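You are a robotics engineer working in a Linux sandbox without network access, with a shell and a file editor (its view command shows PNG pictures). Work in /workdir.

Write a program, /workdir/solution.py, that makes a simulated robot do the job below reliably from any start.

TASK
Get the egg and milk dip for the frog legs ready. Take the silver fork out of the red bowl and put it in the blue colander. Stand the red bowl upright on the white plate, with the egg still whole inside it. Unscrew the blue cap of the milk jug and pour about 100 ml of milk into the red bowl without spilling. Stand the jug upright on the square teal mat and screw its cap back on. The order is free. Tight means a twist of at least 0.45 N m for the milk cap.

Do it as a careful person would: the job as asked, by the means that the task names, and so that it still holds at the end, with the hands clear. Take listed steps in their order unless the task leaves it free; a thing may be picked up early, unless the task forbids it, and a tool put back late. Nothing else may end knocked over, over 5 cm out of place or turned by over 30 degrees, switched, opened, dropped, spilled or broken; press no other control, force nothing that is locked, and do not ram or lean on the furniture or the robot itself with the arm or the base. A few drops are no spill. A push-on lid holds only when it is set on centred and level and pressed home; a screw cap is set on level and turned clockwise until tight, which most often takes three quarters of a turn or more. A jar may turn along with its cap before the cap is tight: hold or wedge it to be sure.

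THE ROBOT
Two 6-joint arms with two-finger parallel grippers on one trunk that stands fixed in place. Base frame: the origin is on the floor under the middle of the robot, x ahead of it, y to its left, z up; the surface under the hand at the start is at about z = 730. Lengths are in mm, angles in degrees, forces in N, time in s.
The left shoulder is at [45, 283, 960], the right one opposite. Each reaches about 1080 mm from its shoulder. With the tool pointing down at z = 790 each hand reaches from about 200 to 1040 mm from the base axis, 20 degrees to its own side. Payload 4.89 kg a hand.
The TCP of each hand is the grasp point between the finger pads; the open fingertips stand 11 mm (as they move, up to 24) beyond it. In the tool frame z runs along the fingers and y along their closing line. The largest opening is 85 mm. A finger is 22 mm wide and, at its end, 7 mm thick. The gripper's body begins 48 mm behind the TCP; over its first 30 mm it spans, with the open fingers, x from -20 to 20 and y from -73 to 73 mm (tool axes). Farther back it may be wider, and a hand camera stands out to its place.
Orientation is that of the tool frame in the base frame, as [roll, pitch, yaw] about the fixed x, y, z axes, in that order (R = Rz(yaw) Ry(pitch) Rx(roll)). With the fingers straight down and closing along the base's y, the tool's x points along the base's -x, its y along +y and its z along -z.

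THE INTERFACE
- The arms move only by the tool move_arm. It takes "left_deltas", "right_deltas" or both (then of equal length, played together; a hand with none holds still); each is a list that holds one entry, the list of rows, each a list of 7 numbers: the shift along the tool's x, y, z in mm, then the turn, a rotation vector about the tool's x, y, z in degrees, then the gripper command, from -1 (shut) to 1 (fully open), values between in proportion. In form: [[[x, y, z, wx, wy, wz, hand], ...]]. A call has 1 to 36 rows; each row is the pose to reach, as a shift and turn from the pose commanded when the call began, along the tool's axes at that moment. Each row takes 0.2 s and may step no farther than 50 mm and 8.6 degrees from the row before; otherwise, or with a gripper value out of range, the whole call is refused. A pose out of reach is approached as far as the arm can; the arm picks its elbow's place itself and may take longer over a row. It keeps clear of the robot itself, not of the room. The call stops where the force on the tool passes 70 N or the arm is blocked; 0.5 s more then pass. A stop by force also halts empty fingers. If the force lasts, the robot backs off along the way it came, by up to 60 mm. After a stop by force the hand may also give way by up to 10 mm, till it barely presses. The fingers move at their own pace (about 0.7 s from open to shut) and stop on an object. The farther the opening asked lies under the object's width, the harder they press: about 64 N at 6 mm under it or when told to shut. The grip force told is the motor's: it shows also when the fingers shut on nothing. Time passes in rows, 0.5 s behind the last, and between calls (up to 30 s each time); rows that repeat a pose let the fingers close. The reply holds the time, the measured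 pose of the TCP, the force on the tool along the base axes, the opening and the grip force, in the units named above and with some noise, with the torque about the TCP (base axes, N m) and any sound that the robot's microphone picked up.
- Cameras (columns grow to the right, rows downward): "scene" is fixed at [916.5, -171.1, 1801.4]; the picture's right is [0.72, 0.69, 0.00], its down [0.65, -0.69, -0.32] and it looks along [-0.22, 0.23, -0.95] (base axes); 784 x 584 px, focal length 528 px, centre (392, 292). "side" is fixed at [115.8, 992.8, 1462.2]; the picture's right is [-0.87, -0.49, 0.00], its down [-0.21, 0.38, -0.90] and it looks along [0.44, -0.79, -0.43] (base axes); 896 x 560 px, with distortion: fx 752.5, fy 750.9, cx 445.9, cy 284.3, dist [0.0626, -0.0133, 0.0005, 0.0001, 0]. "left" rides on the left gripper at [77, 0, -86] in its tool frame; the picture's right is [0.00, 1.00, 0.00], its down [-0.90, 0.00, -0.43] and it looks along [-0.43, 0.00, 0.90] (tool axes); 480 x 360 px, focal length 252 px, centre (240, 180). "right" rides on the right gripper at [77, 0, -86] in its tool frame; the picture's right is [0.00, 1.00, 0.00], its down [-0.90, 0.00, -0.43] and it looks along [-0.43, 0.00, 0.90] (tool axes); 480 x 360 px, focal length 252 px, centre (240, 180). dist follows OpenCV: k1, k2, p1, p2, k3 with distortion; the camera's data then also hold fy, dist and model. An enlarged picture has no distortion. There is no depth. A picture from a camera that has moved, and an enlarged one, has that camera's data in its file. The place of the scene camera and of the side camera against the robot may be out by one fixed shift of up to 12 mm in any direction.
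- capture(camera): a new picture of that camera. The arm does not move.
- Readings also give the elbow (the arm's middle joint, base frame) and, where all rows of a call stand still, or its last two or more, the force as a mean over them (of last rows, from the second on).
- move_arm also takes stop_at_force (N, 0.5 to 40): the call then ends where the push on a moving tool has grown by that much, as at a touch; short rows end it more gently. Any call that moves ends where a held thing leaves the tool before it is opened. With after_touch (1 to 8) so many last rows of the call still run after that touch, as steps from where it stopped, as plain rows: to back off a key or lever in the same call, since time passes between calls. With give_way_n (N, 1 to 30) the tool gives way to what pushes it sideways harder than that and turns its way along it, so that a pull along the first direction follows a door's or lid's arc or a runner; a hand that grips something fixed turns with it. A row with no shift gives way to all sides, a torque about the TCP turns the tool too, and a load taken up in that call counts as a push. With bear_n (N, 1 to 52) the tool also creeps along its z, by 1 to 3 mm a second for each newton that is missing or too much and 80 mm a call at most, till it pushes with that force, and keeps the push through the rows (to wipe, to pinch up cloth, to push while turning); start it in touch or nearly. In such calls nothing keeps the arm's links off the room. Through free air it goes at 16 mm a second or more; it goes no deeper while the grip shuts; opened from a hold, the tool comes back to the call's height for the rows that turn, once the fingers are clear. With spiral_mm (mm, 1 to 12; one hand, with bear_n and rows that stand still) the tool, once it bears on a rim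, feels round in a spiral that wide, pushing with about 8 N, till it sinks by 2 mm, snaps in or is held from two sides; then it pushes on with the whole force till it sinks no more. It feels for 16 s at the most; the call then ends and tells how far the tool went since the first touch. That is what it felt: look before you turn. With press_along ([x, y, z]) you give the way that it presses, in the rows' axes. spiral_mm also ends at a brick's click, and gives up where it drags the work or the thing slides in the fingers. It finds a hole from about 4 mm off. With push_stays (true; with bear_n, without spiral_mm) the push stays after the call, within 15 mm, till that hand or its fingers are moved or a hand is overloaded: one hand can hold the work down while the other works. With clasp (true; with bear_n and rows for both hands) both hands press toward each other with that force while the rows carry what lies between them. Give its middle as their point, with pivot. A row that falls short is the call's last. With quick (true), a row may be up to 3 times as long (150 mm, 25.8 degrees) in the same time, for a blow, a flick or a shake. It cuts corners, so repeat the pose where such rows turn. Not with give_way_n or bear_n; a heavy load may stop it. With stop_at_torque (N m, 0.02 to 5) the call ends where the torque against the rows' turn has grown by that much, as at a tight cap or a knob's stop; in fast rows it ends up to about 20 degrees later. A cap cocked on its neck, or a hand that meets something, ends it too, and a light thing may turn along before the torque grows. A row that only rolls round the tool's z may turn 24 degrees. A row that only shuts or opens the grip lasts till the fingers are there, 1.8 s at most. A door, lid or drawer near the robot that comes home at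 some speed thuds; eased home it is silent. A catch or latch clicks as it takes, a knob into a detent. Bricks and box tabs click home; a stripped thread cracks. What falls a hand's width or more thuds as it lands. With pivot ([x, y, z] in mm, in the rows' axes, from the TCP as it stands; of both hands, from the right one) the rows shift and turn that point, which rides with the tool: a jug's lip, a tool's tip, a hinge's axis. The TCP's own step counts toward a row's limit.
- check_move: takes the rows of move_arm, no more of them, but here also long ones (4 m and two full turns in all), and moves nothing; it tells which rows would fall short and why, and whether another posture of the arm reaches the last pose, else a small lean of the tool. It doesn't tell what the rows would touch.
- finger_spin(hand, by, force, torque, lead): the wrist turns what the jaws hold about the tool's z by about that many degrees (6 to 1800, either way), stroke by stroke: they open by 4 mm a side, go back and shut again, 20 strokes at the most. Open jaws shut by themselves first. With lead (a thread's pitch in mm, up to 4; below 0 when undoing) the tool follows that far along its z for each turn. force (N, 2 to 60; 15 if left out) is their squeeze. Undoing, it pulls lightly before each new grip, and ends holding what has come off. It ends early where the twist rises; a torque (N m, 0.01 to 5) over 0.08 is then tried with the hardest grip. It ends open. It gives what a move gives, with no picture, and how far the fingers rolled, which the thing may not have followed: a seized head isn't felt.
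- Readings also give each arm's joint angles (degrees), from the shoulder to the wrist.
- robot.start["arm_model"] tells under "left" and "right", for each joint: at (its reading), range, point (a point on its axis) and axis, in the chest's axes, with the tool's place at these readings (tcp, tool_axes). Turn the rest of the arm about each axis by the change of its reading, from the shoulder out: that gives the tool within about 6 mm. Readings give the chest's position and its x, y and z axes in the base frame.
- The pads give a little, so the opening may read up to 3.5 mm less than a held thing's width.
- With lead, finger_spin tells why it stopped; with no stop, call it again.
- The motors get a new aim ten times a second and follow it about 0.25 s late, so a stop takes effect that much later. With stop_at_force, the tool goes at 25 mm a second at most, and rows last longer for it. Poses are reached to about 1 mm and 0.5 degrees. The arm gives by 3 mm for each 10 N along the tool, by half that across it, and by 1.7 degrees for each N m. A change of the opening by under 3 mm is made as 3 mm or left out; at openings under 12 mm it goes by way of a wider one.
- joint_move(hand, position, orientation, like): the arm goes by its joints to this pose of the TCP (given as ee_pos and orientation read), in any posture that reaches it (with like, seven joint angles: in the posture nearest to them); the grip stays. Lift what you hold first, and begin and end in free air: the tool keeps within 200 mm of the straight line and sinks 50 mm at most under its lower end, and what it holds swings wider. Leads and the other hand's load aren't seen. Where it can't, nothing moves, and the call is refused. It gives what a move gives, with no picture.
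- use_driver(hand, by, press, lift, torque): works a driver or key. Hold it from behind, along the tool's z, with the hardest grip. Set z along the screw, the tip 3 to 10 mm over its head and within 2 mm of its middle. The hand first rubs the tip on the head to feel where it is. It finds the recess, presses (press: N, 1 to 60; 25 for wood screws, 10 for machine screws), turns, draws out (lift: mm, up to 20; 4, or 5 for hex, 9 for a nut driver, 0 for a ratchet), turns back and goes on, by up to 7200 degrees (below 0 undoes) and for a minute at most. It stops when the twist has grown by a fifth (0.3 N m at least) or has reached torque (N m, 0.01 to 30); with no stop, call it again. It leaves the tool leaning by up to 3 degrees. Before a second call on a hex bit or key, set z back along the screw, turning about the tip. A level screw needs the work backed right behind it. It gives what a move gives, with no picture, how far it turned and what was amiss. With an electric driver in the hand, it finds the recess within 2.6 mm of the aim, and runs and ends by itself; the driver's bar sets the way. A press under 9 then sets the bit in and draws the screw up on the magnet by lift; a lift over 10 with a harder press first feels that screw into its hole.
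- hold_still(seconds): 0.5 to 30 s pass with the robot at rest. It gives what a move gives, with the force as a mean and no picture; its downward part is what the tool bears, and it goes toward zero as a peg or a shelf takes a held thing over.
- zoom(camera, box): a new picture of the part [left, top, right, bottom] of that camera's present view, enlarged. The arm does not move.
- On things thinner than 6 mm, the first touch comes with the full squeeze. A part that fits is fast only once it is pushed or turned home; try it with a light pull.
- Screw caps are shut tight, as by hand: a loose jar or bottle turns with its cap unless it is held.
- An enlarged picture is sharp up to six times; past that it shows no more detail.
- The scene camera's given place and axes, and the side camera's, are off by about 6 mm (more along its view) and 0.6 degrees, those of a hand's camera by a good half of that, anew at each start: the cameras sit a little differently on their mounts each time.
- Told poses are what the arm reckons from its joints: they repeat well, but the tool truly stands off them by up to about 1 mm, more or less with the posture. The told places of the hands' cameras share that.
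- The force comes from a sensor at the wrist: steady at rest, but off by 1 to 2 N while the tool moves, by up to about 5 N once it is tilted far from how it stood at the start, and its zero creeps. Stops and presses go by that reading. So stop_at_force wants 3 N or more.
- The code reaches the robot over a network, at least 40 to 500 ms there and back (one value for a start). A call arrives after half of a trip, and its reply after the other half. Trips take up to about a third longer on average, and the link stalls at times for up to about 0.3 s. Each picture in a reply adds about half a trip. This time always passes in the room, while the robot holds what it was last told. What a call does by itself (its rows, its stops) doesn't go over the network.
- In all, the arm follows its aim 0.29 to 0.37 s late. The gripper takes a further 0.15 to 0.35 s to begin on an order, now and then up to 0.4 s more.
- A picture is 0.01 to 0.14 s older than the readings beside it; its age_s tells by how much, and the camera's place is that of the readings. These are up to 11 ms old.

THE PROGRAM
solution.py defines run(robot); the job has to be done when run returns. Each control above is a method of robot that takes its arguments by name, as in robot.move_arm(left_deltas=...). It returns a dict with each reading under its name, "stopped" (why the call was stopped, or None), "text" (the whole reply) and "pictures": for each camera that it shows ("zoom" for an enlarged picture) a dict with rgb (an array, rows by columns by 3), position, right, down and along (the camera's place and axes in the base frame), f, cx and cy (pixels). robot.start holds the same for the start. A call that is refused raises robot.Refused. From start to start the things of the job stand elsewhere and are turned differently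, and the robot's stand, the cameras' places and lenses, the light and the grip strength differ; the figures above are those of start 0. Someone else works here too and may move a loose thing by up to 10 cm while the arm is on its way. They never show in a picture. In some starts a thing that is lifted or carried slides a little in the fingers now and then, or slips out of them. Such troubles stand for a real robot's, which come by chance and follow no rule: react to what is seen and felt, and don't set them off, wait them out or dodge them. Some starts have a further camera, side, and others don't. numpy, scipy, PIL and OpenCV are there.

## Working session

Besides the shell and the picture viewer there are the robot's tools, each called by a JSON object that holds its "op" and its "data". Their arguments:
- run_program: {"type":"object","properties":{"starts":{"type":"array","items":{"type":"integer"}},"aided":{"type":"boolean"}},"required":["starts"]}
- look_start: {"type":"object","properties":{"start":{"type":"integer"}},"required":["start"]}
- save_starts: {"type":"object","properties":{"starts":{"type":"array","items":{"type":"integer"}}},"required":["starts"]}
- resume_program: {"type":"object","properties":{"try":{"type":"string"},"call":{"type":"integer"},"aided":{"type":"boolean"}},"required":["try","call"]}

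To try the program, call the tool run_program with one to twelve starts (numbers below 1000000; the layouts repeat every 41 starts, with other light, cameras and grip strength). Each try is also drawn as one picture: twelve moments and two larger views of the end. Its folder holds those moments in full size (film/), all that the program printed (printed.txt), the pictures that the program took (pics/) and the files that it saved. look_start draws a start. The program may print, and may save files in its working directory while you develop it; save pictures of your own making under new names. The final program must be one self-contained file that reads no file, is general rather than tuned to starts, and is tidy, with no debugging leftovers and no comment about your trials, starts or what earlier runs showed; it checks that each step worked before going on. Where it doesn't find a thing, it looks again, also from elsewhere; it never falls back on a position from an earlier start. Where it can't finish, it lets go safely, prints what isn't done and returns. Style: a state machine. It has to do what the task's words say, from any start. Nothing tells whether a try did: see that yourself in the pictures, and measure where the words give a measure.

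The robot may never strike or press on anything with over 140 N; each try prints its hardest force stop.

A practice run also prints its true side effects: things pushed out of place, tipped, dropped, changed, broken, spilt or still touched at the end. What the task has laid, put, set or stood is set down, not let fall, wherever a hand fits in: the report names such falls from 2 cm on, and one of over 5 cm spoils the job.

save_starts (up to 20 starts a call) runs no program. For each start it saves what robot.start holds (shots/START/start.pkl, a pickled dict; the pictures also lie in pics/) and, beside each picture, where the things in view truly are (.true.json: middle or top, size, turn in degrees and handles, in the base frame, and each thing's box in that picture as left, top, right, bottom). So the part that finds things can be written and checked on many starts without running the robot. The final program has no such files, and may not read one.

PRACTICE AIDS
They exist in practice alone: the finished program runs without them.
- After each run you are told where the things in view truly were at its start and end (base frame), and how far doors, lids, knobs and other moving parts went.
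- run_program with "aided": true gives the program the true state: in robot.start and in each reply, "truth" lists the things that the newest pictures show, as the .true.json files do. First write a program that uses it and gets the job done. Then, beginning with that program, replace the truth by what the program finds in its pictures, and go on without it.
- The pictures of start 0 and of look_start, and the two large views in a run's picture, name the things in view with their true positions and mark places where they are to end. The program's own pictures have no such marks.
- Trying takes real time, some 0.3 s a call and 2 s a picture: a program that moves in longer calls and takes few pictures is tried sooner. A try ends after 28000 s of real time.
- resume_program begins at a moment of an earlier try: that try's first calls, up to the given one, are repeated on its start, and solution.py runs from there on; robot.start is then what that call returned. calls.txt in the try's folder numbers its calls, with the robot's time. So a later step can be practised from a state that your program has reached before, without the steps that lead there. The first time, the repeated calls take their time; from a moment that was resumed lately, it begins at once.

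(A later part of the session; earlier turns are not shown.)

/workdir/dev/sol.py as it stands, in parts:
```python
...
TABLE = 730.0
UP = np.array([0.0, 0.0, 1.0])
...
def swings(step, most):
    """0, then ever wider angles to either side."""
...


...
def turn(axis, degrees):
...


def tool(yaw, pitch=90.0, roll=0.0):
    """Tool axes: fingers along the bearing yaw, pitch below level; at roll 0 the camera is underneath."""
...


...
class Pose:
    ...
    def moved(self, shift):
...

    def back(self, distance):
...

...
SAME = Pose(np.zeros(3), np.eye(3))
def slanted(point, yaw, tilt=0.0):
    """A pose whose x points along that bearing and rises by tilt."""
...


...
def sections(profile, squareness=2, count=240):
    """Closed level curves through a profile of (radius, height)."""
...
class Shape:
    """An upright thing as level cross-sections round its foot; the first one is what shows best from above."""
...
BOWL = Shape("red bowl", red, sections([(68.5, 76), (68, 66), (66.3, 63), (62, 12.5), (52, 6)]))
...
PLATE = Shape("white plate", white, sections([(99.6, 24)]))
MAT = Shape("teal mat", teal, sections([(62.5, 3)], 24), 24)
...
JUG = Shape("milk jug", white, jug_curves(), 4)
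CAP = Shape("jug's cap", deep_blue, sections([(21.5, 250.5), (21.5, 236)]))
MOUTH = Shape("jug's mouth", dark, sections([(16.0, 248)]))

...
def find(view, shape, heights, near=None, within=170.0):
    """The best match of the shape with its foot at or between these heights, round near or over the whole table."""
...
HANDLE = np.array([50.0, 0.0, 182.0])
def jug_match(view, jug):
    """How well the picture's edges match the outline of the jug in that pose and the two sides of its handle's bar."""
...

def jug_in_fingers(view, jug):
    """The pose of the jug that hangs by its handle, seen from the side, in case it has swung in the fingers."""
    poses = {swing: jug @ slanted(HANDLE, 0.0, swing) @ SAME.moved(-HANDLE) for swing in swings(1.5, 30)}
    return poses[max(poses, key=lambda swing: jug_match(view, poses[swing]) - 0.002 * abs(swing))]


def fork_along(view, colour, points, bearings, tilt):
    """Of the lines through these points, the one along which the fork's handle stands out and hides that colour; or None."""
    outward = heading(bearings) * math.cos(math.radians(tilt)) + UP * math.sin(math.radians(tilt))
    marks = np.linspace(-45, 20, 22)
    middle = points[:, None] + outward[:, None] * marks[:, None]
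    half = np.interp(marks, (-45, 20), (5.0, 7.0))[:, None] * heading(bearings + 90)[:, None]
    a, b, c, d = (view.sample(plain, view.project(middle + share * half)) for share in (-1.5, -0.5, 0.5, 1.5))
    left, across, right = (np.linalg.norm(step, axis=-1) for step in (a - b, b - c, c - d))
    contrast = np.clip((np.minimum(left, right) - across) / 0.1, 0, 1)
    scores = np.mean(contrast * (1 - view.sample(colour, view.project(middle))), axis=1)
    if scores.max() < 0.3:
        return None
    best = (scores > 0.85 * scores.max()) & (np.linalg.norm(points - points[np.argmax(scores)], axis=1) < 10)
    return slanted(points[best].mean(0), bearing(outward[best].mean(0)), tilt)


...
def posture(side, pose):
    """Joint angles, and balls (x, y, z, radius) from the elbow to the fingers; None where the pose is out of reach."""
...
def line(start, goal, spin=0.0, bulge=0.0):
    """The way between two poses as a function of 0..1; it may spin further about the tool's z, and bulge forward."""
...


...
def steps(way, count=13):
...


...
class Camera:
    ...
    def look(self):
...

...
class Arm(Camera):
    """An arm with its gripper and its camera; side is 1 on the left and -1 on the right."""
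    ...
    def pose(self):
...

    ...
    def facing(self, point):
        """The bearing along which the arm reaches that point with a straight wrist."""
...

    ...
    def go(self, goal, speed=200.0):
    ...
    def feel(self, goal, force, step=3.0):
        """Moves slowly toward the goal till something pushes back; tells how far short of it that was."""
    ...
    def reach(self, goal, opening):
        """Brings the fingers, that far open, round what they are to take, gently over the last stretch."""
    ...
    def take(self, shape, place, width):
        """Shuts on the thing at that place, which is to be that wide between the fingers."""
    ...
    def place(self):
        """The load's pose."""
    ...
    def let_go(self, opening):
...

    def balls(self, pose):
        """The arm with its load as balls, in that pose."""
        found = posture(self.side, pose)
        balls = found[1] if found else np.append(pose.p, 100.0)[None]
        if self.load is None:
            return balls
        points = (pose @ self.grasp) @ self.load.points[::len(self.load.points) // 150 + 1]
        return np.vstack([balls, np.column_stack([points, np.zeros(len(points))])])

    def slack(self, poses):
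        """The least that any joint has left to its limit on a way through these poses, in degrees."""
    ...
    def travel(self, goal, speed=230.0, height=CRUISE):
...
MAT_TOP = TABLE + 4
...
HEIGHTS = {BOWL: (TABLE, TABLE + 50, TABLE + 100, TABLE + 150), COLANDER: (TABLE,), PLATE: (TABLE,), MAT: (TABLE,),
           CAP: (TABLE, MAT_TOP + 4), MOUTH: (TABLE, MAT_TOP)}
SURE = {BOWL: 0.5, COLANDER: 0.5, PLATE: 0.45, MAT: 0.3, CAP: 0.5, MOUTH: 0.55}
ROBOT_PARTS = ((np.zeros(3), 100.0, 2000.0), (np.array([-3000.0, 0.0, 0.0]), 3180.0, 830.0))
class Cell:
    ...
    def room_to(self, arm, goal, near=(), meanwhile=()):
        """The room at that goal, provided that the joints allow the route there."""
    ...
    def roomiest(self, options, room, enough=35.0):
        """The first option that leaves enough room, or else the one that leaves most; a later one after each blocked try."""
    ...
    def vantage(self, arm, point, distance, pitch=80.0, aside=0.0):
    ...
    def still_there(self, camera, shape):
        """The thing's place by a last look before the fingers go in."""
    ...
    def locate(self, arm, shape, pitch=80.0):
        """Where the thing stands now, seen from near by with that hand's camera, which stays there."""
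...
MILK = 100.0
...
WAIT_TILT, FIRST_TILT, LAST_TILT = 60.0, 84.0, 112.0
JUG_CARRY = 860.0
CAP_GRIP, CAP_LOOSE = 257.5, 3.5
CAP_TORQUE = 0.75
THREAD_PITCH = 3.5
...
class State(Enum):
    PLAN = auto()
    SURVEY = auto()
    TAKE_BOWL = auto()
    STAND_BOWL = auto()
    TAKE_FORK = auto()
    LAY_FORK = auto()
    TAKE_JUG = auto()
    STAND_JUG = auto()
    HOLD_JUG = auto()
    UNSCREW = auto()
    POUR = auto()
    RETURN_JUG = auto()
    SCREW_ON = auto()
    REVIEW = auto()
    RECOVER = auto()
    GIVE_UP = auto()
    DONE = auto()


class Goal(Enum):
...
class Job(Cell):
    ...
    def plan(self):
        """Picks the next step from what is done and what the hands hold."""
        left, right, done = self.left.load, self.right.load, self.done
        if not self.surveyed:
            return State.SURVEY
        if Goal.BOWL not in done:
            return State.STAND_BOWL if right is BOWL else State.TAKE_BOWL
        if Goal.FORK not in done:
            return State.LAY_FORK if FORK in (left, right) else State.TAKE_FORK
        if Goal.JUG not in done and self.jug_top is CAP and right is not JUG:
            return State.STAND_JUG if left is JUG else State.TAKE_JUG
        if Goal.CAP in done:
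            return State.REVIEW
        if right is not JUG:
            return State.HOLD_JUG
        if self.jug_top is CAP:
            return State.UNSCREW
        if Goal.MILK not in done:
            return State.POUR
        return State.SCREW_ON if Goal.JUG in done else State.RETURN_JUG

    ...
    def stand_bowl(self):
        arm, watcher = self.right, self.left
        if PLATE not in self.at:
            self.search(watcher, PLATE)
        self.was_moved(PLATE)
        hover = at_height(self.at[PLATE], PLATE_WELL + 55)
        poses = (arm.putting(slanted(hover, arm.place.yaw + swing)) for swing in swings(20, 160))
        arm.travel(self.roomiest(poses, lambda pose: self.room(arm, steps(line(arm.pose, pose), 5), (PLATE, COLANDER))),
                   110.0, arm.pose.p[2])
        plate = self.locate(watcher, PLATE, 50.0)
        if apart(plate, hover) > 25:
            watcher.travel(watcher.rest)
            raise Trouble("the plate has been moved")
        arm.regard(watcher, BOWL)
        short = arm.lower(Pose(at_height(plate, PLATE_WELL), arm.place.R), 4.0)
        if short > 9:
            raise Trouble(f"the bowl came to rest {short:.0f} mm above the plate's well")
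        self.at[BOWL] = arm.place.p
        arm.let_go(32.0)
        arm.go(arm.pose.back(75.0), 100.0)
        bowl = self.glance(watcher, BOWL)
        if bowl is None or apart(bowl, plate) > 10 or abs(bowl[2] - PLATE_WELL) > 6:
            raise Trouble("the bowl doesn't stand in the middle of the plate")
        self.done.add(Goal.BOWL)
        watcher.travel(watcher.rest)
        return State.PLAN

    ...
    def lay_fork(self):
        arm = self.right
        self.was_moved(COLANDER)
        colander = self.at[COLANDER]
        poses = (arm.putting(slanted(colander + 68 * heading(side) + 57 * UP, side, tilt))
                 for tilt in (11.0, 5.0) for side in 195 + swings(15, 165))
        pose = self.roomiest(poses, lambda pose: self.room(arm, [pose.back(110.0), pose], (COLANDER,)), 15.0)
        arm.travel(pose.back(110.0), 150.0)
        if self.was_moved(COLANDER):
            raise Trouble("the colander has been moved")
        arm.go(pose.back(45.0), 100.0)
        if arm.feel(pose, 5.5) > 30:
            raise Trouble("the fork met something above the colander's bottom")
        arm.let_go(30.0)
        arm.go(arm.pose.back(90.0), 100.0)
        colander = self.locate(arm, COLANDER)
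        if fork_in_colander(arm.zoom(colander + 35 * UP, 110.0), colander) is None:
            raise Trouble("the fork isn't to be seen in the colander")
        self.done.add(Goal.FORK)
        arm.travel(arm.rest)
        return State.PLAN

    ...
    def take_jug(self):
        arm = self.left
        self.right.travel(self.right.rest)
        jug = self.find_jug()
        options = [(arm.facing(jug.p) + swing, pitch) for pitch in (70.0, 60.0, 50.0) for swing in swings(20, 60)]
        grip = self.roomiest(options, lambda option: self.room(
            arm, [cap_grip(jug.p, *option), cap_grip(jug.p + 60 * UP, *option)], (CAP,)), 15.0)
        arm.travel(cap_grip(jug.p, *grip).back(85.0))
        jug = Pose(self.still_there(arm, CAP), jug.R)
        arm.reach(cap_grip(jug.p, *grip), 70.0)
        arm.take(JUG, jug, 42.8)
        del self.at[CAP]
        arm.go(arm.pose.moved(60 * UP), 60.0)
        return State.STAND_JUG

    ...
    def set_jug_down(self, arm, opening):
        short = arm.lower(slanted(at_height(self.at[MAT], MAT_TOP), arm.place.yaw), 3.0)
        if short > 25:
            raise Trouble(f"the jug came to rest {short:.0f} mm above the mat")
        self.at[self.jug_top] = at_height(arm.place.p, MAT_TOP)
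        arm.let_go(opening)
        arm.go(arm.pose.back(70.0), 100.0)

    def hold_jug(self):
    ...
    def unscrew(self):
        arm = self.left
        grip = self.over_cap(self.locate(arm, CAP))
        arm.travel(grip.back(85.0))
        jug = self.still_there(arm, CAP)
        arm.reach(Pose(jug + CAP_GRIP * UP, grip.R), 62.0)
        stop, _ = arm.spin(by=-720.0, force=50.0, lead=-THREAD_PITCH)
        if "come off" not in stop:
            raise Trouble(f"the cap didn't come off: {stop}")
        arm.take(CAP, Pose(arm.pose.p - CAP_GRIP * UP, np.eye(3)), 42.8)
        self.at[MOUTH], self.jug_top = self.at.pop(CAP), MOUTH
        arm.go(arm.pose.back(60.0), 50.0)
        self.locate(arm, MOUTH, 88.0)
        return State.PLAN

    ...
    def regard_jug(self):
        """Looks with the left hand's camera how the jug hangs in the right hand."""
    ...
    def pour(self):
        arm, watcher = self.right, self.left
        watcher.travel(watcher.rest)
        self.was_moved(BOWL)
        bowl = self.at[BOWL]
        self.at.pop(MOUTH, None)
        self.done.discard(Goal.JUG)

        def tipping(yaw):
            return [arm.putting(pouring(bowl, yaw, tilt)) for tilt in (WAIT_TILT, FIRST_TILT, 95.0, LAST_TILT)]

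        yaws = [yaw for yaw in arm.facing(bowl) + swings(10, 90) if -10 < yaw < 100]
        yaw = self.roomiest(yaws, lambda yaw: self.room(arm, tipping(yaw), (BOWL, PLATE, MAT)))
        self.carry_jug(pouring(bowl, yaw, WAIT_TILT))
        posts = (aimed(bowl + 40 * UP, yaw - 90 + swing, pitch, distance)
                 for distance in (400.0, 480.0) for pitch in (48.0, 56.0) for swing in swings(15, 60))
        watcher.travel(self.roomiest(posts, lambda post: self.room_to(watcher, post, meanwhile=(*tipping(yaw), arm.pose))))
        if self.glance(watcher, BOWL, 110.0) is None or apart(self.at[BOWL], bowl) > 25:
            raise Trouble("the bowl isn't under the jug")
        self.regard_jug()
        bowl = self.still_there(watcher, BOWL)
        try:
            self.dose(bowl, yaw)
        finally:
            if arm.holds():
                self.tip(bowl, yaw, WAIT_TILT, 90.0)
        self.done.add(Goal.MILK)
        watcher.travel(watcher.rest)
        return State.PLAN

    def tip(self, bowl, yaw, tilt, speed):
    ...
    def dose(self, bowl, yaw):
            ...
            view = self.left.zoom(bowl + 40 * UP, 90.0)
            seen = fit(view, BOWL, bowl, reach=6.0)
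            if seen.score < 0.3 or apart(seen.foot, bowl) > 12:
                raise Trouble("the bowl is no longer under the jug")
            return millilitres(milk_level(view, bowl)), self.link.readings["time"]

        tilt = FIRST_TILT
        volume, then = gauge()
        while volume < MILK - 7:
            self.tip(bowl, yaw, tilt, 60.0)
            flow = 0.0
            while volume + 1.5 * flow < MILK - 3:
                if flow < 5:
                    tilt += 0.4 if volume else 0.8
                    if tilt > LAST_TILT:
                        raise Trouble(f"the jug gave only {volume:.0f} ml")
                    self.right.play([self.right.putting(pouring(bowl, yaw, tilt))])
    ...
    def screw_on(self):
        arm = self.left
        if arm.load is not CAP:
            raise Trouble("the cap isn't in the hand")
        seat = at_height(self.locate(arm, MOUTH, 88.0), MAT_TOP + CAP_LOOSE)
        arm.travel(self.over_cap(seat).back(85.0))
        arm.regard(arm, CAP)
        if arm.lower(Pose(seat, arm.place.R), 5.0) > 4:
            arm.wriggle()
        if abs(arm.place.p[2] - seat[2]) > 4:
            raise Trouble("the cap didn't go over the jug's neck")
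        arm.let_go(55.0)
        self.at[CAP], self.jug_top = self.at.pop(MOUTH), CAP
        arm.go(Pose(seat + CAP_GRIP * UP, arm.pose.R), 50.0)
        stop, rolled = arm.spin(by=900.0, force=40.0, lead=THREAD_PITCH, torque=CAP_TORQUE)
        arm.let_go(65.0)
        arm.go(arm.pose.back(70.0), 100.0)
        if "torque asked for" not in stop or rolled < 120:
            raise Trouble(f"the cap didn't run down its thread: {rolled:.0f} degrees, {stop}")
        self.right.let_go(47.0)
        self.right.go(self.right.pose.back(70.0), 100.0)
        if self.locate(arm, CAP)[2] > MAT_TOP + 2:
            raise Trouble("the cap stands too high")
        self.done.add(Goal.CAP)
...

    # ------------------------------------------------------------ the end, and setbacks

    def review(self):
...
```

```bash
cd /workdir/dev; python3 - <<'E'
def sub(f,a,b):
    s=open(f).read(); assert s.count(a)==1,(f,a,s.count(a)); open(f,'w').write(s.replace(a,b))
J='src/70_job.py'
s=open('src/40_parts.py').read()
i=s.index('def jug_in_fingers'); j=s.index('def fork_along')
open('src/40_parts.py','w').write(s[:i]+'''def jug_in_fingers(view, jug):
    """The pose of the jug that hangs by its handle, seen from the side, in case it has swung or slid in the fingers."""
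    changes = [(swing, slide) for swing in swings(1.5, 27) for slide in range(-12, 29, 4)]
    poses = [jug @ slanted(HANDLE, 0.0, swing) @ SAME.moved(-HANDLE - slide * UP) for swing, slide in changes]
    return poses[int(np.argmax([jug_match(view, pose) for pose in poses] - np.abs(changes) @ [0.002, 0.004]))]


'''+s[j:])
sub(J,'''        self.regard_jug()
        bowl = self.still_there(watcher, BOWL)
''','''        bowl = self.still_there(watcher, BOWL)
        self.tip(bowl, yaw, WAIT_TILT, 90.0)
        self.regard_jug()
''')
sub(J,"while volume < MILK - 7:","while volume < MILK - 10:")
sub(J,"if abs(arm.place.p[2] - seat[2]) > 4:","if arm.place.p[2] > seat[2] + 4:")
sub('src/30_shapes.py','''MOUTH = Shape(''','''LOOSE_CAP = Shape("fallen cap", deep_blue, sections([(21.5, 14.5), (21.5, 0)]))
MOUTH = Shape(''')
sub('src/60_cell.py',"MOUTH: (TABLE, MAT_TOP)}","MOUTH: (TABLE, MAT_TOP), LOOSE_CAP: (TABLE, TABLE + 10)}")
sub('src/60_cell.py',"MOUTH: 0.55}","MOUTH: 0.55, LOOSE_CAP: 0.5}")
sub(J,"    SCREW_ON = auto()\n","    SCREW_ON = auto()\n    FETCH_CAP = auto()\n    TURN_CAP = auto()\n")
sub(J,'''        if right is not JUG:
            return State.HOLD_JUG
''','''        if Goal.JUG in done and self.jug_top is MOUTH and left is not CAP:
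            return State.FETCH_CAP
        if right is not JUG:
            return State.HOLD_JUG
''')
sub(J,"arm.take(CAP, Pose(arm.pose.p - CAP_GRIP * UP, np.eye(3)), 42.8)","arm.take(CAP, arm.pose @ HELD_CAP, CAP_WIDTH)")
sub(J,"arm.take(JUG, jug, 42.8)","arm.take(JUG, jug, CAP_WIDTH)")
sub(J,"CAP_GRIP, CAP_LOOSE = 257.5, 3.5\n","CAP_GRIP, CAP_WIDTH, CAP_LOOSE = 257.5, 42.8, 3.5\nHELD_CAP = Pose(CAP_GRIP * UP, tool(0.0))\nHAND_OVER = Pose(np.array([520.0, -15.0, 1200.0]), tool(90.0, 0.0, 90.0))\n")
sub(J,'''        self.right.let_go(47.0)
        self.right.go(self.right.pose.back(70.0), 100.0)
        if self.locate''','''        self.right.leave(47.0)
        if self.locate''')
sub(J,'''        arm.let_go(65.0)
        arm.go(arm.pose.back(70.0), 100.0)
''','''        arm.leave(65.0)
''')
sub(J,'''        arm.let_go(opening)
        arm.go(arm.pose.back(70.0), 100.0)
''','''        arm.leave(opening)
''')
sub(J,'''        arm.let_go(32.0)
        arm.go(arm.pose.back(75.0), 100.0)
''','''        arm.leave(32.0)
''')
sub(J,'''        arm.let_go(30.0)
        arm.go(arm.pose.back(90.0), 100.0)
''','''        arm.leave(30.0)
''')
sub('src/50_arm.py','''    def balls(self, pose):''','''    def leave(self, opening, distance=75.0):
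        """Lets go and draws straight back."""
        self.let_go(opening)
        self.go(self.pose.back(distance), 100.0)

    def balls(self, pose):''')
sub(J,'''    # ------------------------------------------------------------ the end, and setbacks
''','''    # ------------------------------------------------------------ a cap that has slipped

    def over_loose_cap(self, arm):
        """Brings that hand over the fallen cap; tells the grip on it."""
        cap = self.locate(arm, LOOSE_CAP)
        grips = (Pose(cap + 24 * UP, tool(arm.facing(cap) + swing)) for swing in swings(30, 150))
        grip = self.roomiest(grips, lambda grip: self.room_to(arm, grip, (LOOSE_CAP, MAT, PLATE)), 20.0)
        arm.travel(grip.back(70.0))
        return Pose(self.still_there(arm, LOOSE_CAP) + 24 * UP, grip.R)

    def take_loose_cap(self, arm, grip):
        arm.reach(grip, 58.0)
        arm.take(CAP, grip @ HELD_CAP, CAP_WIDTH)
        del self.at[LOOSE_CAP]
        arm.go(grip.back(70.0), 80.0)

    def fetch_cap(self):
        """Looks for the cap on the jug, then on the table; there the shut fingertips feel which side is up."""
        arm, jug = self.left, self.at[MOUTH]
        if self.right.load is JUG:
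            self.right.leave(47.0)
        self.right.travel(self.right.rest)
        arm.travel(self.vantage(arm, jug + CAP.top * UP, 210.0))
        if find(arm.look(), CAP, HEIGHTS[CAP], jug, 10.0).score > SURE[CAP]:
            self.at[CAP], self.jug_top = self.at.pop(MOUTH), CAP
            return State.PLAN
        grip = self.over_loose_cap(arm)
        arm.grip(0.0)
        arm.go(grip.back(35.0), 100.0)
        closed_side_up = arm.feel(grip.back(5.0), 4.0, 2.0)
        arm.go(grip.back(70.0), 100.0)
        if not closed_side_up:
            arm.travel(arm.rest)
            return State.TURN_CAP
        self.take_loose_cap(arm, grip)
        return State.PLAN

    def turn_cap(self):
        """The right hand takes the overturned cap and holds its closed side out to the left hand."""
        left, right = self.left, self.right
        self.take_loose_cap(right, self.over_loose_cap(right))
        right.travel(HAND_OVER)
        grip = right.pose @ Pose(31 * UP, turn([1, 1, 0], 180.0))
        left.travel(grip.back(90.0))
        left.reach(grip, 62.0)
        left.take(CAP, grip @ HELD_CAP, CAP_WIDTH)
        right.leave(62.0)
        right.travel(right.rest)
        left.travel(left.rest)
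        return State.PLAN

    # ------------------------------------------------------------ the end, and setbacks
''')
E
python3 build.py; cat > t38.py <<'E'
from sol import *
L=Arm.__new__(Arm); R=Arm.__new__(Arm); L.side=1; R.side=-1; L.load=R.load=None
for x in (450,520,600):
  for yaw in (70,90,110):
    for roll in (0,90,180,-90):
      H=Pose(np.array([x,-15.,1200.]),tool(yaw,0.0,roll))
      for ax in ([1,1,0],[1,-1,0]):
        g=H@Pose(31*UP,turn(ax,180.))
        sR=max(R.slack(steps(line(R.rest,H,s),25)) for s in (0,))
        sL=max(L.slack(steps(line(L.rest,g.back(90),s),25)+[g]) for s in (0,))
        if min(sR,sL)>10: print(x,yaw,roll,ax,round(sR),round(sL),posture(-1,H)[0].round(),posture(1,g)[0].round(),round(min((posture(-1,H)[1][:,2]-posture(-1,H)[1][:,3]).min(),(posture(1,g)[1][:,2]-posture(1,g)[1][:,3]).min())),np.sort((posture(1,g)[1][7:,2]-posture(1,g)[1][7:,3]))[0].round(),np.sort((posture(-1,H)[1][7:,2]-posture(-1,H)[1][7:,3]))[0].round())
E
python3 t38.py
```

```text
(no output)
```

```bash
cd /workdir/dev; ls; wc -l src/*; cat src/10_head.py src/20_view.py
```

```text
build.py
common.py
d2.py
d3.py
dbg.py
dry.py
e1.py
e2.py
e3.py
e4.py
e5.py
e6.py
e7.py
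lg
lib0.py
rs.py
sh
sh.py
sol.py
src
t1.py
t10.py
t11.py
t12.py
t13.py
t14.py
t15.py
t16.py
t2.py
t3.py
t30.py
t31.py
t32.py
t33.py
t34.py
t35.py
t36.py
t37.py
t38.py
t4.py
t5.py
t6.py
t7.py
t8.py
t9.py
tA.py
weigh.py
x1.py
  104 src/10_head.py
   95 src/20_view.py
  148 src/30_shapes.py
   85 src/40_parts.py
  308 src/50_arm.py
  131 src/60_cell.py
  563 src/70_job.py
 1434 total
"""Egg and milk dip: bowl onto the plate, fork into the colander, milk into the bowl.

A state machine for the two-armed robot. Lengths are in mm and angles in degrees.
Things are found by fitting their known shapes to the pictures; the milk is
measured by its level on the bowl's wall.
"""
import math
from collections import Counter
from contextlib import suppress
from dataclasses import dataclass
from enum import Enum, auto

import cv2
import numpy as np
from scipy.optimize import least_squares
from scipy.spatial.transform import Rotation

TABLE = 730.0
UP = np.array([0.0, 0.0, 1.0])


# ---------------------------------------------------------------- geometry

def unit(v):
    v = np.asarray(v, float)
    return v / np.linalg.norm(v, axis=-1, keepdims=True)


def heading(degrees):
    """Level unit vector (or vectors) at that bearing."""
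    a = np.radians(degrees)
    return np.stack([np.cos(a), np.sin(a), np.zeros_like(a)], -1)


def bearing(v):
    return math.degrees(math.atan2(v[1], v[0]))


def wrap(degrees):
    return (degrees + 180.0) % 360.0 - 180.0


def swings(step, most):
    """0, then ever wider angles to either side."""
    return np.array(sorted(np.arange(-most, most + step / 2, step), key=abs))


def apart(a, b):
    """Distance of two points as seen from above."""
    return math.hypot(a[0] - b[0], a[1] - b[1])


def at_height(p, z):
    return np.array([p[0], p[1], z], float)


def turn(axis, degrees):
    return Rotation.from_rotvec(unit(axis) * math.radians(degrees)).as_matrix()


def tool(yaw, pitch=90.0, roll=0.0):
    """Tool axes: fingers along the bearing yaw, pitch below level; at roll 0 the camera is underneath."""
    return turn(UP, yaw) @ turn([0, 1, 0], pitch - 90) @ np.diag([-1.0, 1, -1]) @ turn(UP, roll)


@dataclass
class Pose:
    p: np.ndarray
    R: np.ndarray

    def __matmul__(self, other):
        if isinstance(other, Pose):
            return Pose(self.p + self.R @ other.p, self.R @ other.R)
        return self.p + np.asarray(other, float) @ self.R.T

    @property
    def yaw(self):
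        return bearing(self.R[:, 0])

    def inverse(self):
        return Pose(-self.R.T @ self.p, self.R.T)

    def moved(self, shift):
        return Pose(self.p + shift, self.R)

    def back(self, distance):
        return self.moved(-distance * self.R[:, 2])

    def toward(self, other, t):
        w = Rotation.from_matrix(self.R.T @ other.R).as_rotvec()
        return Pose(self.p + t * (other.p - self.p), self.R @ Rotation.from_rotvec(t * w).as_matrix())

    def gap(self, other):
        """Distance and angle to another pose."""
        return np.linalg.norm(other.p - self.p), math.degrees(Rotation.from_matrix(self.R.T @ other.R).magnitude())


SAME = Pose(np.zeros(3), np.eye(3))


def slanted(point, yaw, tilt=0.0):
    """A pose whose x points along that bearing and rises by tilt."""
    return Pose(point, turn(UP, yaw) @ turn([0, 1, 0], -tilt))


# ---------------------------------------------------------------- pictures

class View:
    """A picture with its camera."""

    def __init__(self, picture):
        self.rgb = np.asarray(picture["rgb"], np.float32)
        self.height, self.width = self.rgb.shape[:2]
        self.f = float(picture["f"])
        self.centre = np.array([picture["cx"], picture["cy"]], float) - 0.5
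        u, _, vt = np.linalg.svd(np.column_stack([picture["right"], picture["down"], picture["along"]]))
        self.pose = Pose(np.array(picture["position"], float), u @ vt)
        self.maps = {}

    def project(self, points):
        local = (np.asarray(points, float) - self.pose.p) @ self.pose.R
        return self.centre + self.f * local[..., :2] / np.maximum(local[..., 2:], 1.0)

    def on_plane(self, pixels, z):
        """Where the rays through these pixels meet the level plane at height z."""
        xy = (np.asarray(pixels, float) - self.centre) / self.f
        rays = np.concatenate([xy, np.ones_like(xy[..., :1])], -1) @ self.pose.R.T
        return self.pose.p + rays * (z - self.pose.p[2]) / np.minimum(rays[..., 2:], -1e-6)

    def scale(self, point):
        """Pixels per mm at that point."""
        return self.f / max((point - self.pose.p) @ self.pose.R[:, 2], 1.0)

    def shows(self, pixels, margin=0):
        return ((pixels >= margin) & (pixels <= np.array([self.width, self.height]) - 1 - margin)).all(-1)

    def map(self, colour):
        """How much each pixel has of that colour."""
        if colour not in self.maps:
            self.maps[colour] = colour(cv2.GaussianBlur(self.rgb, (0, 0), 0.8)).astype(np.float32)
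        return self.maps[colour]

    def sample(self, colour, pixels):
        flat = np.clip(pixels, -9, 9999).astype(np.float32).reshape(-1, pixels.shape[-2], 2)
        values = cv2.remap(self.map(colour), flat, None, cv2.INTER_LINEAR, borderMode=cv2.BORDER_REPLICATE)
        return values.reshape(pixels.shape[:-1] + values.shape[2:])

    def from_above(self, colour, grid):
        """That colour's map at a grid of points in the room, and where the picture covers the grid."""
        pixels = self.project(grid).astype(np.float32)
        return cv2.remap(self.map(colour), pixels, None, cv2.INTER_LINEAR), self.shows(pixels)


def shares(rgb):
    return np.moveaxis(rgb / (rgb.sum(-1, keepdims=True) + 25), -1, 0)


def red(rgb):
    excess = rgb[..., 0] - rgb[..., 1:].max(-1)
    return np.clip(np.minimum((excess / (rgb.sum(-1) + 25) - 0.1) / 0.22, excess / 100), 0, 1)


def blue(rgb):
    r, _, b = shares(rgb)
    return np.clip((b - r - 0.02) / 0.22, 0, 1)


def deep_blue(rgb):
    _, g, b = shares(rgb)
    return np.clip((b - g - 0.06) / 0.3, 0, 1)


def teal(rgb):
    r, g, b = shares(rgb)
    return np.clip((g - np.maximum(r, b - 0.06) - 0.01) / 0.12, 0, 1)


def white(rgb):
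    r, _, b = shares(rgb)
    least = rgb.min(-1)
    return np.clip((least / max(np.percentile(least, 99), 1) - 0.4) / 0.5, 0, 1) * np.clip((0.1 + r - b) / 0.04, 0, 1)


def dark(rgb):
    grey = cv2.morphologyEx(rgb.mean(-1), cv2.MORPH_OPEN, np.ones((5, 5)))
    return np.clip(2.4 - 2.7 * grey / max(np.percentile(grey, 95), 1), 0, 1)


def milky(rgb):
    return np.clip(rgb[..., 1] / (rgb[..., 0] + 10), 0, 1)


def plain(rgb):
    return rgb / 255


def level_grid(low, high, z, step):
    x, y = np.meshgrid(np.arange(low[0], high[0], step), np.arange(low[1], high[1], step), indexing="ij")
    return np.stack([x, y, np.full_like(x, z)], -1)
```

```bash
cd /workdir/dev; cat src/30_shapes.py src/40_parts.py
```

```text
# ---------------------------------------------------------------- finding things by their outline

def rounded(angles, squareness):
    """Radius of a rounded unit square at these angles; at squareness 2 it is a circle."""
    return np.linalg.norm(heading(angles), ord=squareness, axis=-1) ** -1.0


def sections(profile, squareness=2, count=240):
    """Closed level curves through a profile of (radius, height)."""
    angles = np.linspace(0, 360, count, endpoint=False)
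    curve = heading(angles) * rounded(angles, squareness)[:, None]
    marks = np.arange(0, len(profile) - 0.9, 0.25)
    radii, heights = (np.interp(marks, range(len(profile)), values) for values in zip(*profile))
    return [r * curve + z * UP for r, z in zip(radii, heights)]


class Shape:
    """An upright thing as level cross-sections round its foot; the first one is what shows best from above."""

    def __init__(self, name, colour, curves, squareness=2):
        self.name, self.colour, self.squareness = name, colour, squareness
        self.points = np.concatenate(curves)
        self.sides = unit(np.concatenate([np.roll(c, -1, axis=0) - np.roll(c, 1, axis=0) for c in curves]))
        self.radius, _, self.top = self.points[0]

    def outline(self, view, place):
        """Points of the outline in this view, relative to the foot, and their outward normals in the picture."""
        foot, R = place.p, place.R
        spokes = view.project(foot + self.points @ R.T)
        spokes -= spokes.mean(0)
        sector = np.floor(np.arctan2(spokes[:, 1], spokes[:, 0]) * 45 / math.pi)
        order = np.lexsort((np.linalg.norm(spokes, axis=1), sector))
        outermost = order[np.append(np.diff(sector[order]) > 0, True)]
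        points, sides = self.points[outermost] @ R.T, self.sides[outermost] @ R.T
        normals = unit(view.project(foot + points + 0.1 * sides) - view.project(foot + points) + 1e-9)[:, ::-1] * [1, -1]
        return points, normals * np.sign(np.sum(normals * spokes[outermost], 1))[:, None]


def jug_curves():
    """The jug with its handle along x: a rounded square with one corner cut away behind the handle's bar."""
    profile = [(19, 248), (19, 227), (28.5, 212), (43, 199), (47, 175), (48.5, 140), (48.5, 120), (48.5, 8)]
    curves = [curve @ turn(UP, 45).T for curve in sections(profile, 4, 120)]
    for curve in curves:
        curve[:, 0] = np.minimum(curve[:, 0], np.interp(curve[0, 2], (134, 152), (62, 21)))
    return curves + [point + sections([(BAR_RADIUS, 0)], count=24)[0] for point in BAR]


BAR_RADIUS = 7.7
BAR = np.array([[np.interp(h, (135, 155, 190, 200, 208, 215), (48, 51, 50, 46, 40, 28)), 0, h] for h in range(140, 216, 3)])
BOWL = Shape("red bowl", red, sections([(68.5, 76), (68, 66), (66.3, 63), (62, 12.5), (52, 6)]))
COLANDER = Shape("blue colander", blue, sections([(117, 100), (118.5, 92), (107, 87), (95, 41), (79, 23), (61, 5)]))
PLATE = Shape("white plate", white, sections([(99.6, 24)]))
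MAT = Shape("teal mat", teal, sections([(62.5, 3)], 24), 24)
FORK = Shape("silver fork", plain, [np.array([[12.0, 8, 0], [-70, 5, 0], [-155, 11, 0], [-155, -11, 0], [-70, -5, 0], [12, -8, 0]])])
JUG = Shape("milk jug", white, jug_curves(), 4)
CAP = Shape("jug's cap", deep_blue, sections([(21.5, 250.5), (21.5, 236)]))
LOOSE_CAP = Shape("fallen cap", deep_blue, sections([(21.5, 14.5), (21.5, 0)]))
MOUTH = Shape("jug's mouth", dark, sections([(16.0, 248)]))


@dataclass
class Sighting:
    foot: np.ndarray
    yaw: float = 0.0
    score: float = 0.0


def edges(view, colour, pixels, normals, reach):
    """Along each normal, within reach: where the colour falls off (or the plain picture changes) most, and by how much."""
    step = max(0.4, reach / 24)
    offsets = np.arange(-reach - 4 * step, reach + 4.5 * step, step)
    profile = view.sample(colour, pixels[:, None] + normals[:, None] * offsets[:, None])
    fall = profile[:, :-6] - profile[:, 6:]
    if colour is plain:
        fall = 1.5 * np.linalg.norm(fall, axis=-1)
    best = 1 + np.argmax(fall[:, 1:-1] * (1 - 0.3 * (offsets[4:-4] / reach) ** 2), axis=1)
    a, b, c = (fall[np.arange(len(pixels)), best + k] for k in (-1, 0, 1))
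    fine = np.clip((c - a) / np.maximum(2 * (2 * b - a - c), 1e-6), -1, 1)
    return offsets[best + 3] + fine * step, np.maximum(b, 0) * view.shows(pixels, 2)


def fit(view, shape, foot, yaw=0.0, reach=12.0):
    """Pulls the shape's outline onto the edges in the picture, from up to reach mm away."""
    foot = np.array(foot, float)
    for share, colour in ((1.0, shape.colour), (0.6, shape.colour), (0.3, shape.colour), (0.15, plain), (0.1, plain)):
        points, normals = shape.outline(view, slanted(foot, yaw))
        pixels = view.project(foot + points)
        span = max(2.5, reach * share * view.scale(foot + points[0]))
        offset, strength = edges(view, colour, pixels, normals, span)
        ways = [*np.eye(3), np.cross(UP, points) * (shape.squareness > 2) * math.radians(1)]
        slopes = np.column_stack([np.sum((view.project(foot + points + way) - pixels) * normals, 1) for way in ways])
        step = np.zeros(4)
        for _ in range(5):
            weight = np.minimum(strength, 0.4) / (1 + ((offset - slopes @ step) / (0.3 * span)) ** 2)
            step = np.linalg.solve(slopes.T @ (slopes * weight[:, None]) + 0.02 * np.eye(4), slopes.T @ (offset * weight))
        foot, yaw = foot + np.clip(step[:3], -3 * reach, 3 * reach), yaw + step[3]
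    near = np.abs(offset - slopes @ step) < max(1.0, 0.02 * shape.radius * view.scale(foot))
    inside = view.sample(shape.colour, pixels - normals * max(2.0, 3.0 * view.scale(foot)))
    return Sighting(foot, yaw, float(np.mean(near * np.minimum(strength / 0.15, 1) * np.minimum(inside / 0.4, 1))))


def grounded(view, shape, seen, heights):
    """The sighting slid along its line of sight into that range of heights; it is void if its size belies that."""
    top = seen.foot + shape.top * UP
    slid = view.on_plane(view.project(top), np.clip(seen.foot[2], min(heights), max(heights)) + shape.top)
    leeway = 0.05 + 0.7 / (shape.radius * view.scale(top))
    sized = np.linalg.norm(slid - top) < leeway * np.linalg.norm(top - view.pose.p)
    return Sighting(slid - shape.top * UP, seen.yaw, seen.score * sized)


def find(view, shape, heights, near=None, within=170.0):
    """The best match of the shape with its foot at or between these heights, round near or over the whole table."""
    step = shape.radius / 14
    reach = within + shape.radius
    low, high = ((150, -750), (1200, 750)) if near is None else (near[:2] - reach, near[:2] + reach)
    x, y = np.mgrid[-24:25, -24:25] * step
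    peaks = []
    for z in heights:
        grid = level_grid(low, high, z + shape.top, step)
        colour, seen = view.from_above(shape.colour, grid)
        for yaw in (np.arange(0.0, 90.0, 15.0) if shape.squareness > 2 else [0.0]):
            size = np.hypot(x, y) / shape.radius / rounded(np.degrees(np.arctan2(y, x)) - yaw, shape.squareness)
            inner, outer = (size > 0.72) & (size < 0.98), (size > 1.02) & (size < 1.2)
            match = cv2.filter2D(colour * seen, -1, inner / inner.sum() - outer / outer.sum(), borderType=cv2.BORDER_CONSTANT)
            tips = np.argwhere((match == cv2.dilate(match, np.ones((15, 15)))) & (match > 0.12))
            peaks += [(match[i, j], grid[i, j] - shape.top * UP, yaw) for i, j in tips]
    peaks.sort(key=lambda peak: -peak[0])
    found = [grounded(view, shape, fit(view, shape, foot, yaw, max(0.2 * shape.radius, 6)), heights) for _, foot, yaw in peaks[:6]]
    return max(found, key=lambda seen: seen.score, default=Sighting(np.zeros(3)))


def calibrate(views, points, z):
    """A hand camera's mount, from where one point at height z seemed to be from several sides; the point; the misfit."""
    seemed = np.array([view.pose.inverse() @ point for view, point in zip(views, points)])

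    def mount(values):
        return Pose(values[:3], Rotation.from_rotvec(values[3:6], degrees=True).as_matrix())

    def misfit(values):
        seen = np.array([(view.pose @ mount(values)).inverse() @ at_height(values[6:], z) for view in views])
        return np.column_stack([(seen / seen[:, 2:] * seemed[:, 2:] - seemed)[:, :2], (seen - seemed)[:, 2] / 3])

    start = np.append(np.zeros(6), np.mean(points, axis=0)[:2])
    spread = np.array([3.0, 3.0, 5.0, 0.35, 0.35, 0.35])
    values = least_squares(lambda v: np.append(misfit(v) / 0.5, v[:6] / spread), start).x
    return mount(values), at_height(values[6:], z), np.abs(misfit(values)).max()


# ---------------------------------------------------------------- the jug's handle, the fork, the egg and the milk

FORK_TILT = 34.0
HANDLE = np.array([50.0, 0.0, 182.0])


def jug_match(view, jug):
    """How well the picture's edges match the outline of the jug in that pose and the two sides of its handle's bar."""
    scale = view.scale(jug @ (180 * UP))

    def edged(points, normals, full):
        offset, strength = edges(view, plain, view.project(points), normals, 3 * scale)
        return np.minimum(strength / full, 1) / (1 + (offset / scale / 2) ** 2)

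    bar = jug @ BAR
    across = BAR_RADIUS * unit(np.cross(np.gradient(bar, axis=0), bar - view.pose.p))
    normals = unit(view.project(bar + across) - view.project(bar))
    sides = np.minimum(edged(bar + across, normals, 0.08), edged(bar - across, normals, 0.08))
    points, normals = JUG.outline(view, jug)
    return edged(jug.p + points, normals, 0.25).mean() + 0.5 * sides.mean()


def handle_bearing(view, foot):
    """Which way the standing jug's handle points; None if that is unclear."""
    yaws = np.arange(-180.0, 180.0, 2.0)
    scores = np.array([jug_match(view, slanted(foot, yaw)) for yaw in yaws])
    best = yaws[np.argmax(scores)]
    return best if scores.max() > 0.08 + scores[np.abs(wrap(yaws - best)) > 25].max() else None


def jug_in_fingers(view, jug):
    """The pose of the jug that hangs by its handle, seen from the side, in case it has swung or slid in the fingers."""
    changes = [(swing, slide) for swing in swings(1.5, 27) for slide in range(-12, 29, 4)]
    poses = [jug @ slanted(HANDLE, 0.0, swing) @ SAME.moved(-HANDLE - slide * UP) for swing, slide in changes]
    return poses[int(np.argmax([jug_match(view, pose) for pose in poses] - np.abs(changes) @ [0.002, 0.004]))]


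def fork_along(view, colour, points, bearings, tilt):
    """Of the lines through these points, the one along which the fork's handle stands out and hides that colour; or None."""
    outward = heading(bearings) * math.cos(math.radians(tilt)) + UP * math.sin(math.radians(tilt))
    marks = np.linspace(-45, 20, 22)
    middle = points[:, None] + outward[:, None] * marks[:, None]
    half = np.interp(marks, (-45, 20), (5.0, 7.0))[:, None] * heading(bearings + 90)[:, None]
    a, b, c, d = (view.sample(plain, view.project(middle + share * half)) for share in (-1.5, -0.5, 0.5, 1.5))
    left, across, right = (np.linalg.norm(step, axis=-1) for step in (a - b, b - c, c - d))
    contrast = np.clip((np.minimum(left, right) - across) / 0.1, 0, 1)
    scores = np.mean(contrast * (1 - view.sample(colour, view.project(middle))), axis=1)
    if scores.max() < 0.3:
        return None
    best = (scores > 0.85 * scores.max()) & (np.linalg.norm(points - points[np.argmax(scores)], axis=1) < 10)
    return slanted(points[best].mean(0), bearing(outward[best].mean(0)), tilt)


def fork_in_bowl(view, bowl):
    """The fork's pose where it leans on the bowl's rim, with x toward the end of its handle; or None."""
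    rim, skew = (grid.ravel() for grid in np.meshgrid(np.arange(0.0, 360.0, 1.0), np.arange(-40.0, 41.0, 2.5)))
    return fork_along(view, red, bowl + 67 * heading(rim) + 79 * UP, rim + skew, FORK_TILT)


def fork_in_colander(view, colander):
    out, rim, skew = (grid.ravel() for grid in np.meshgrid((40.0, 55.0), np.arange(0.0, 360.0, 2.0), np.arange(-45.0, 46.0, 3.0)))
    return fork_along(view, blue, colander + out[:, None] * heading(rim) + 30 * UP, rim + skew, 0.0)


def egg_in_bowl(view, bowl):
    """Where the egg lies in the bowl, seen from above before there is milk; or None."""
    grid = level_grid(bowl - 62, bowl + 62, bowl[2] + 27, 2.0)
    pale = (view.from_above(milky, grid)[0] > 0.55) & (np.linalg.norm(grid[..., :2] - bowl[:2], axis=-1) < 60)
    depth = 2.0 * cv2.distanceTransform(pale.astype(np.uint8), cv2.DIST_L2, 3)
    return grid[np.unravel_index(np.argmax(depth), depth.shape)] if depth.max() > 14 else None


def milk_level(view, bowl):
    """How high over the bowl's foot the milk stands on the far wall; 0 where there is no pool."""
    far = heading(bearing(bowl - view.pose.p) + np.arange(-56.0, 57.0, 2.0))[:, None]
    heights = np.arange(45.0, -4.0, -0.2)
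    wall = np.interp(heights, (5, 76), (53.5, 64.5))[:, None] * far + heights[:, None] * UP
    pale = view.sample(milky, view.project(bowl + wall))
    rise = pale[:, 10:] - pale[:, :-10]
    pooled = np.minimum.accumulate(cv2.blur(pale, (15, 1))[:, ::-1], axis=1)[:, ::-1][:, 10:] > 0.4
    at = np.argmax(rise * pooled, axis=1)
    levels = np.where((rise * pooled).max(1) > 0.2, heights[at + 5], 0.0)
    return float(np.percentile(levels, 40))
```

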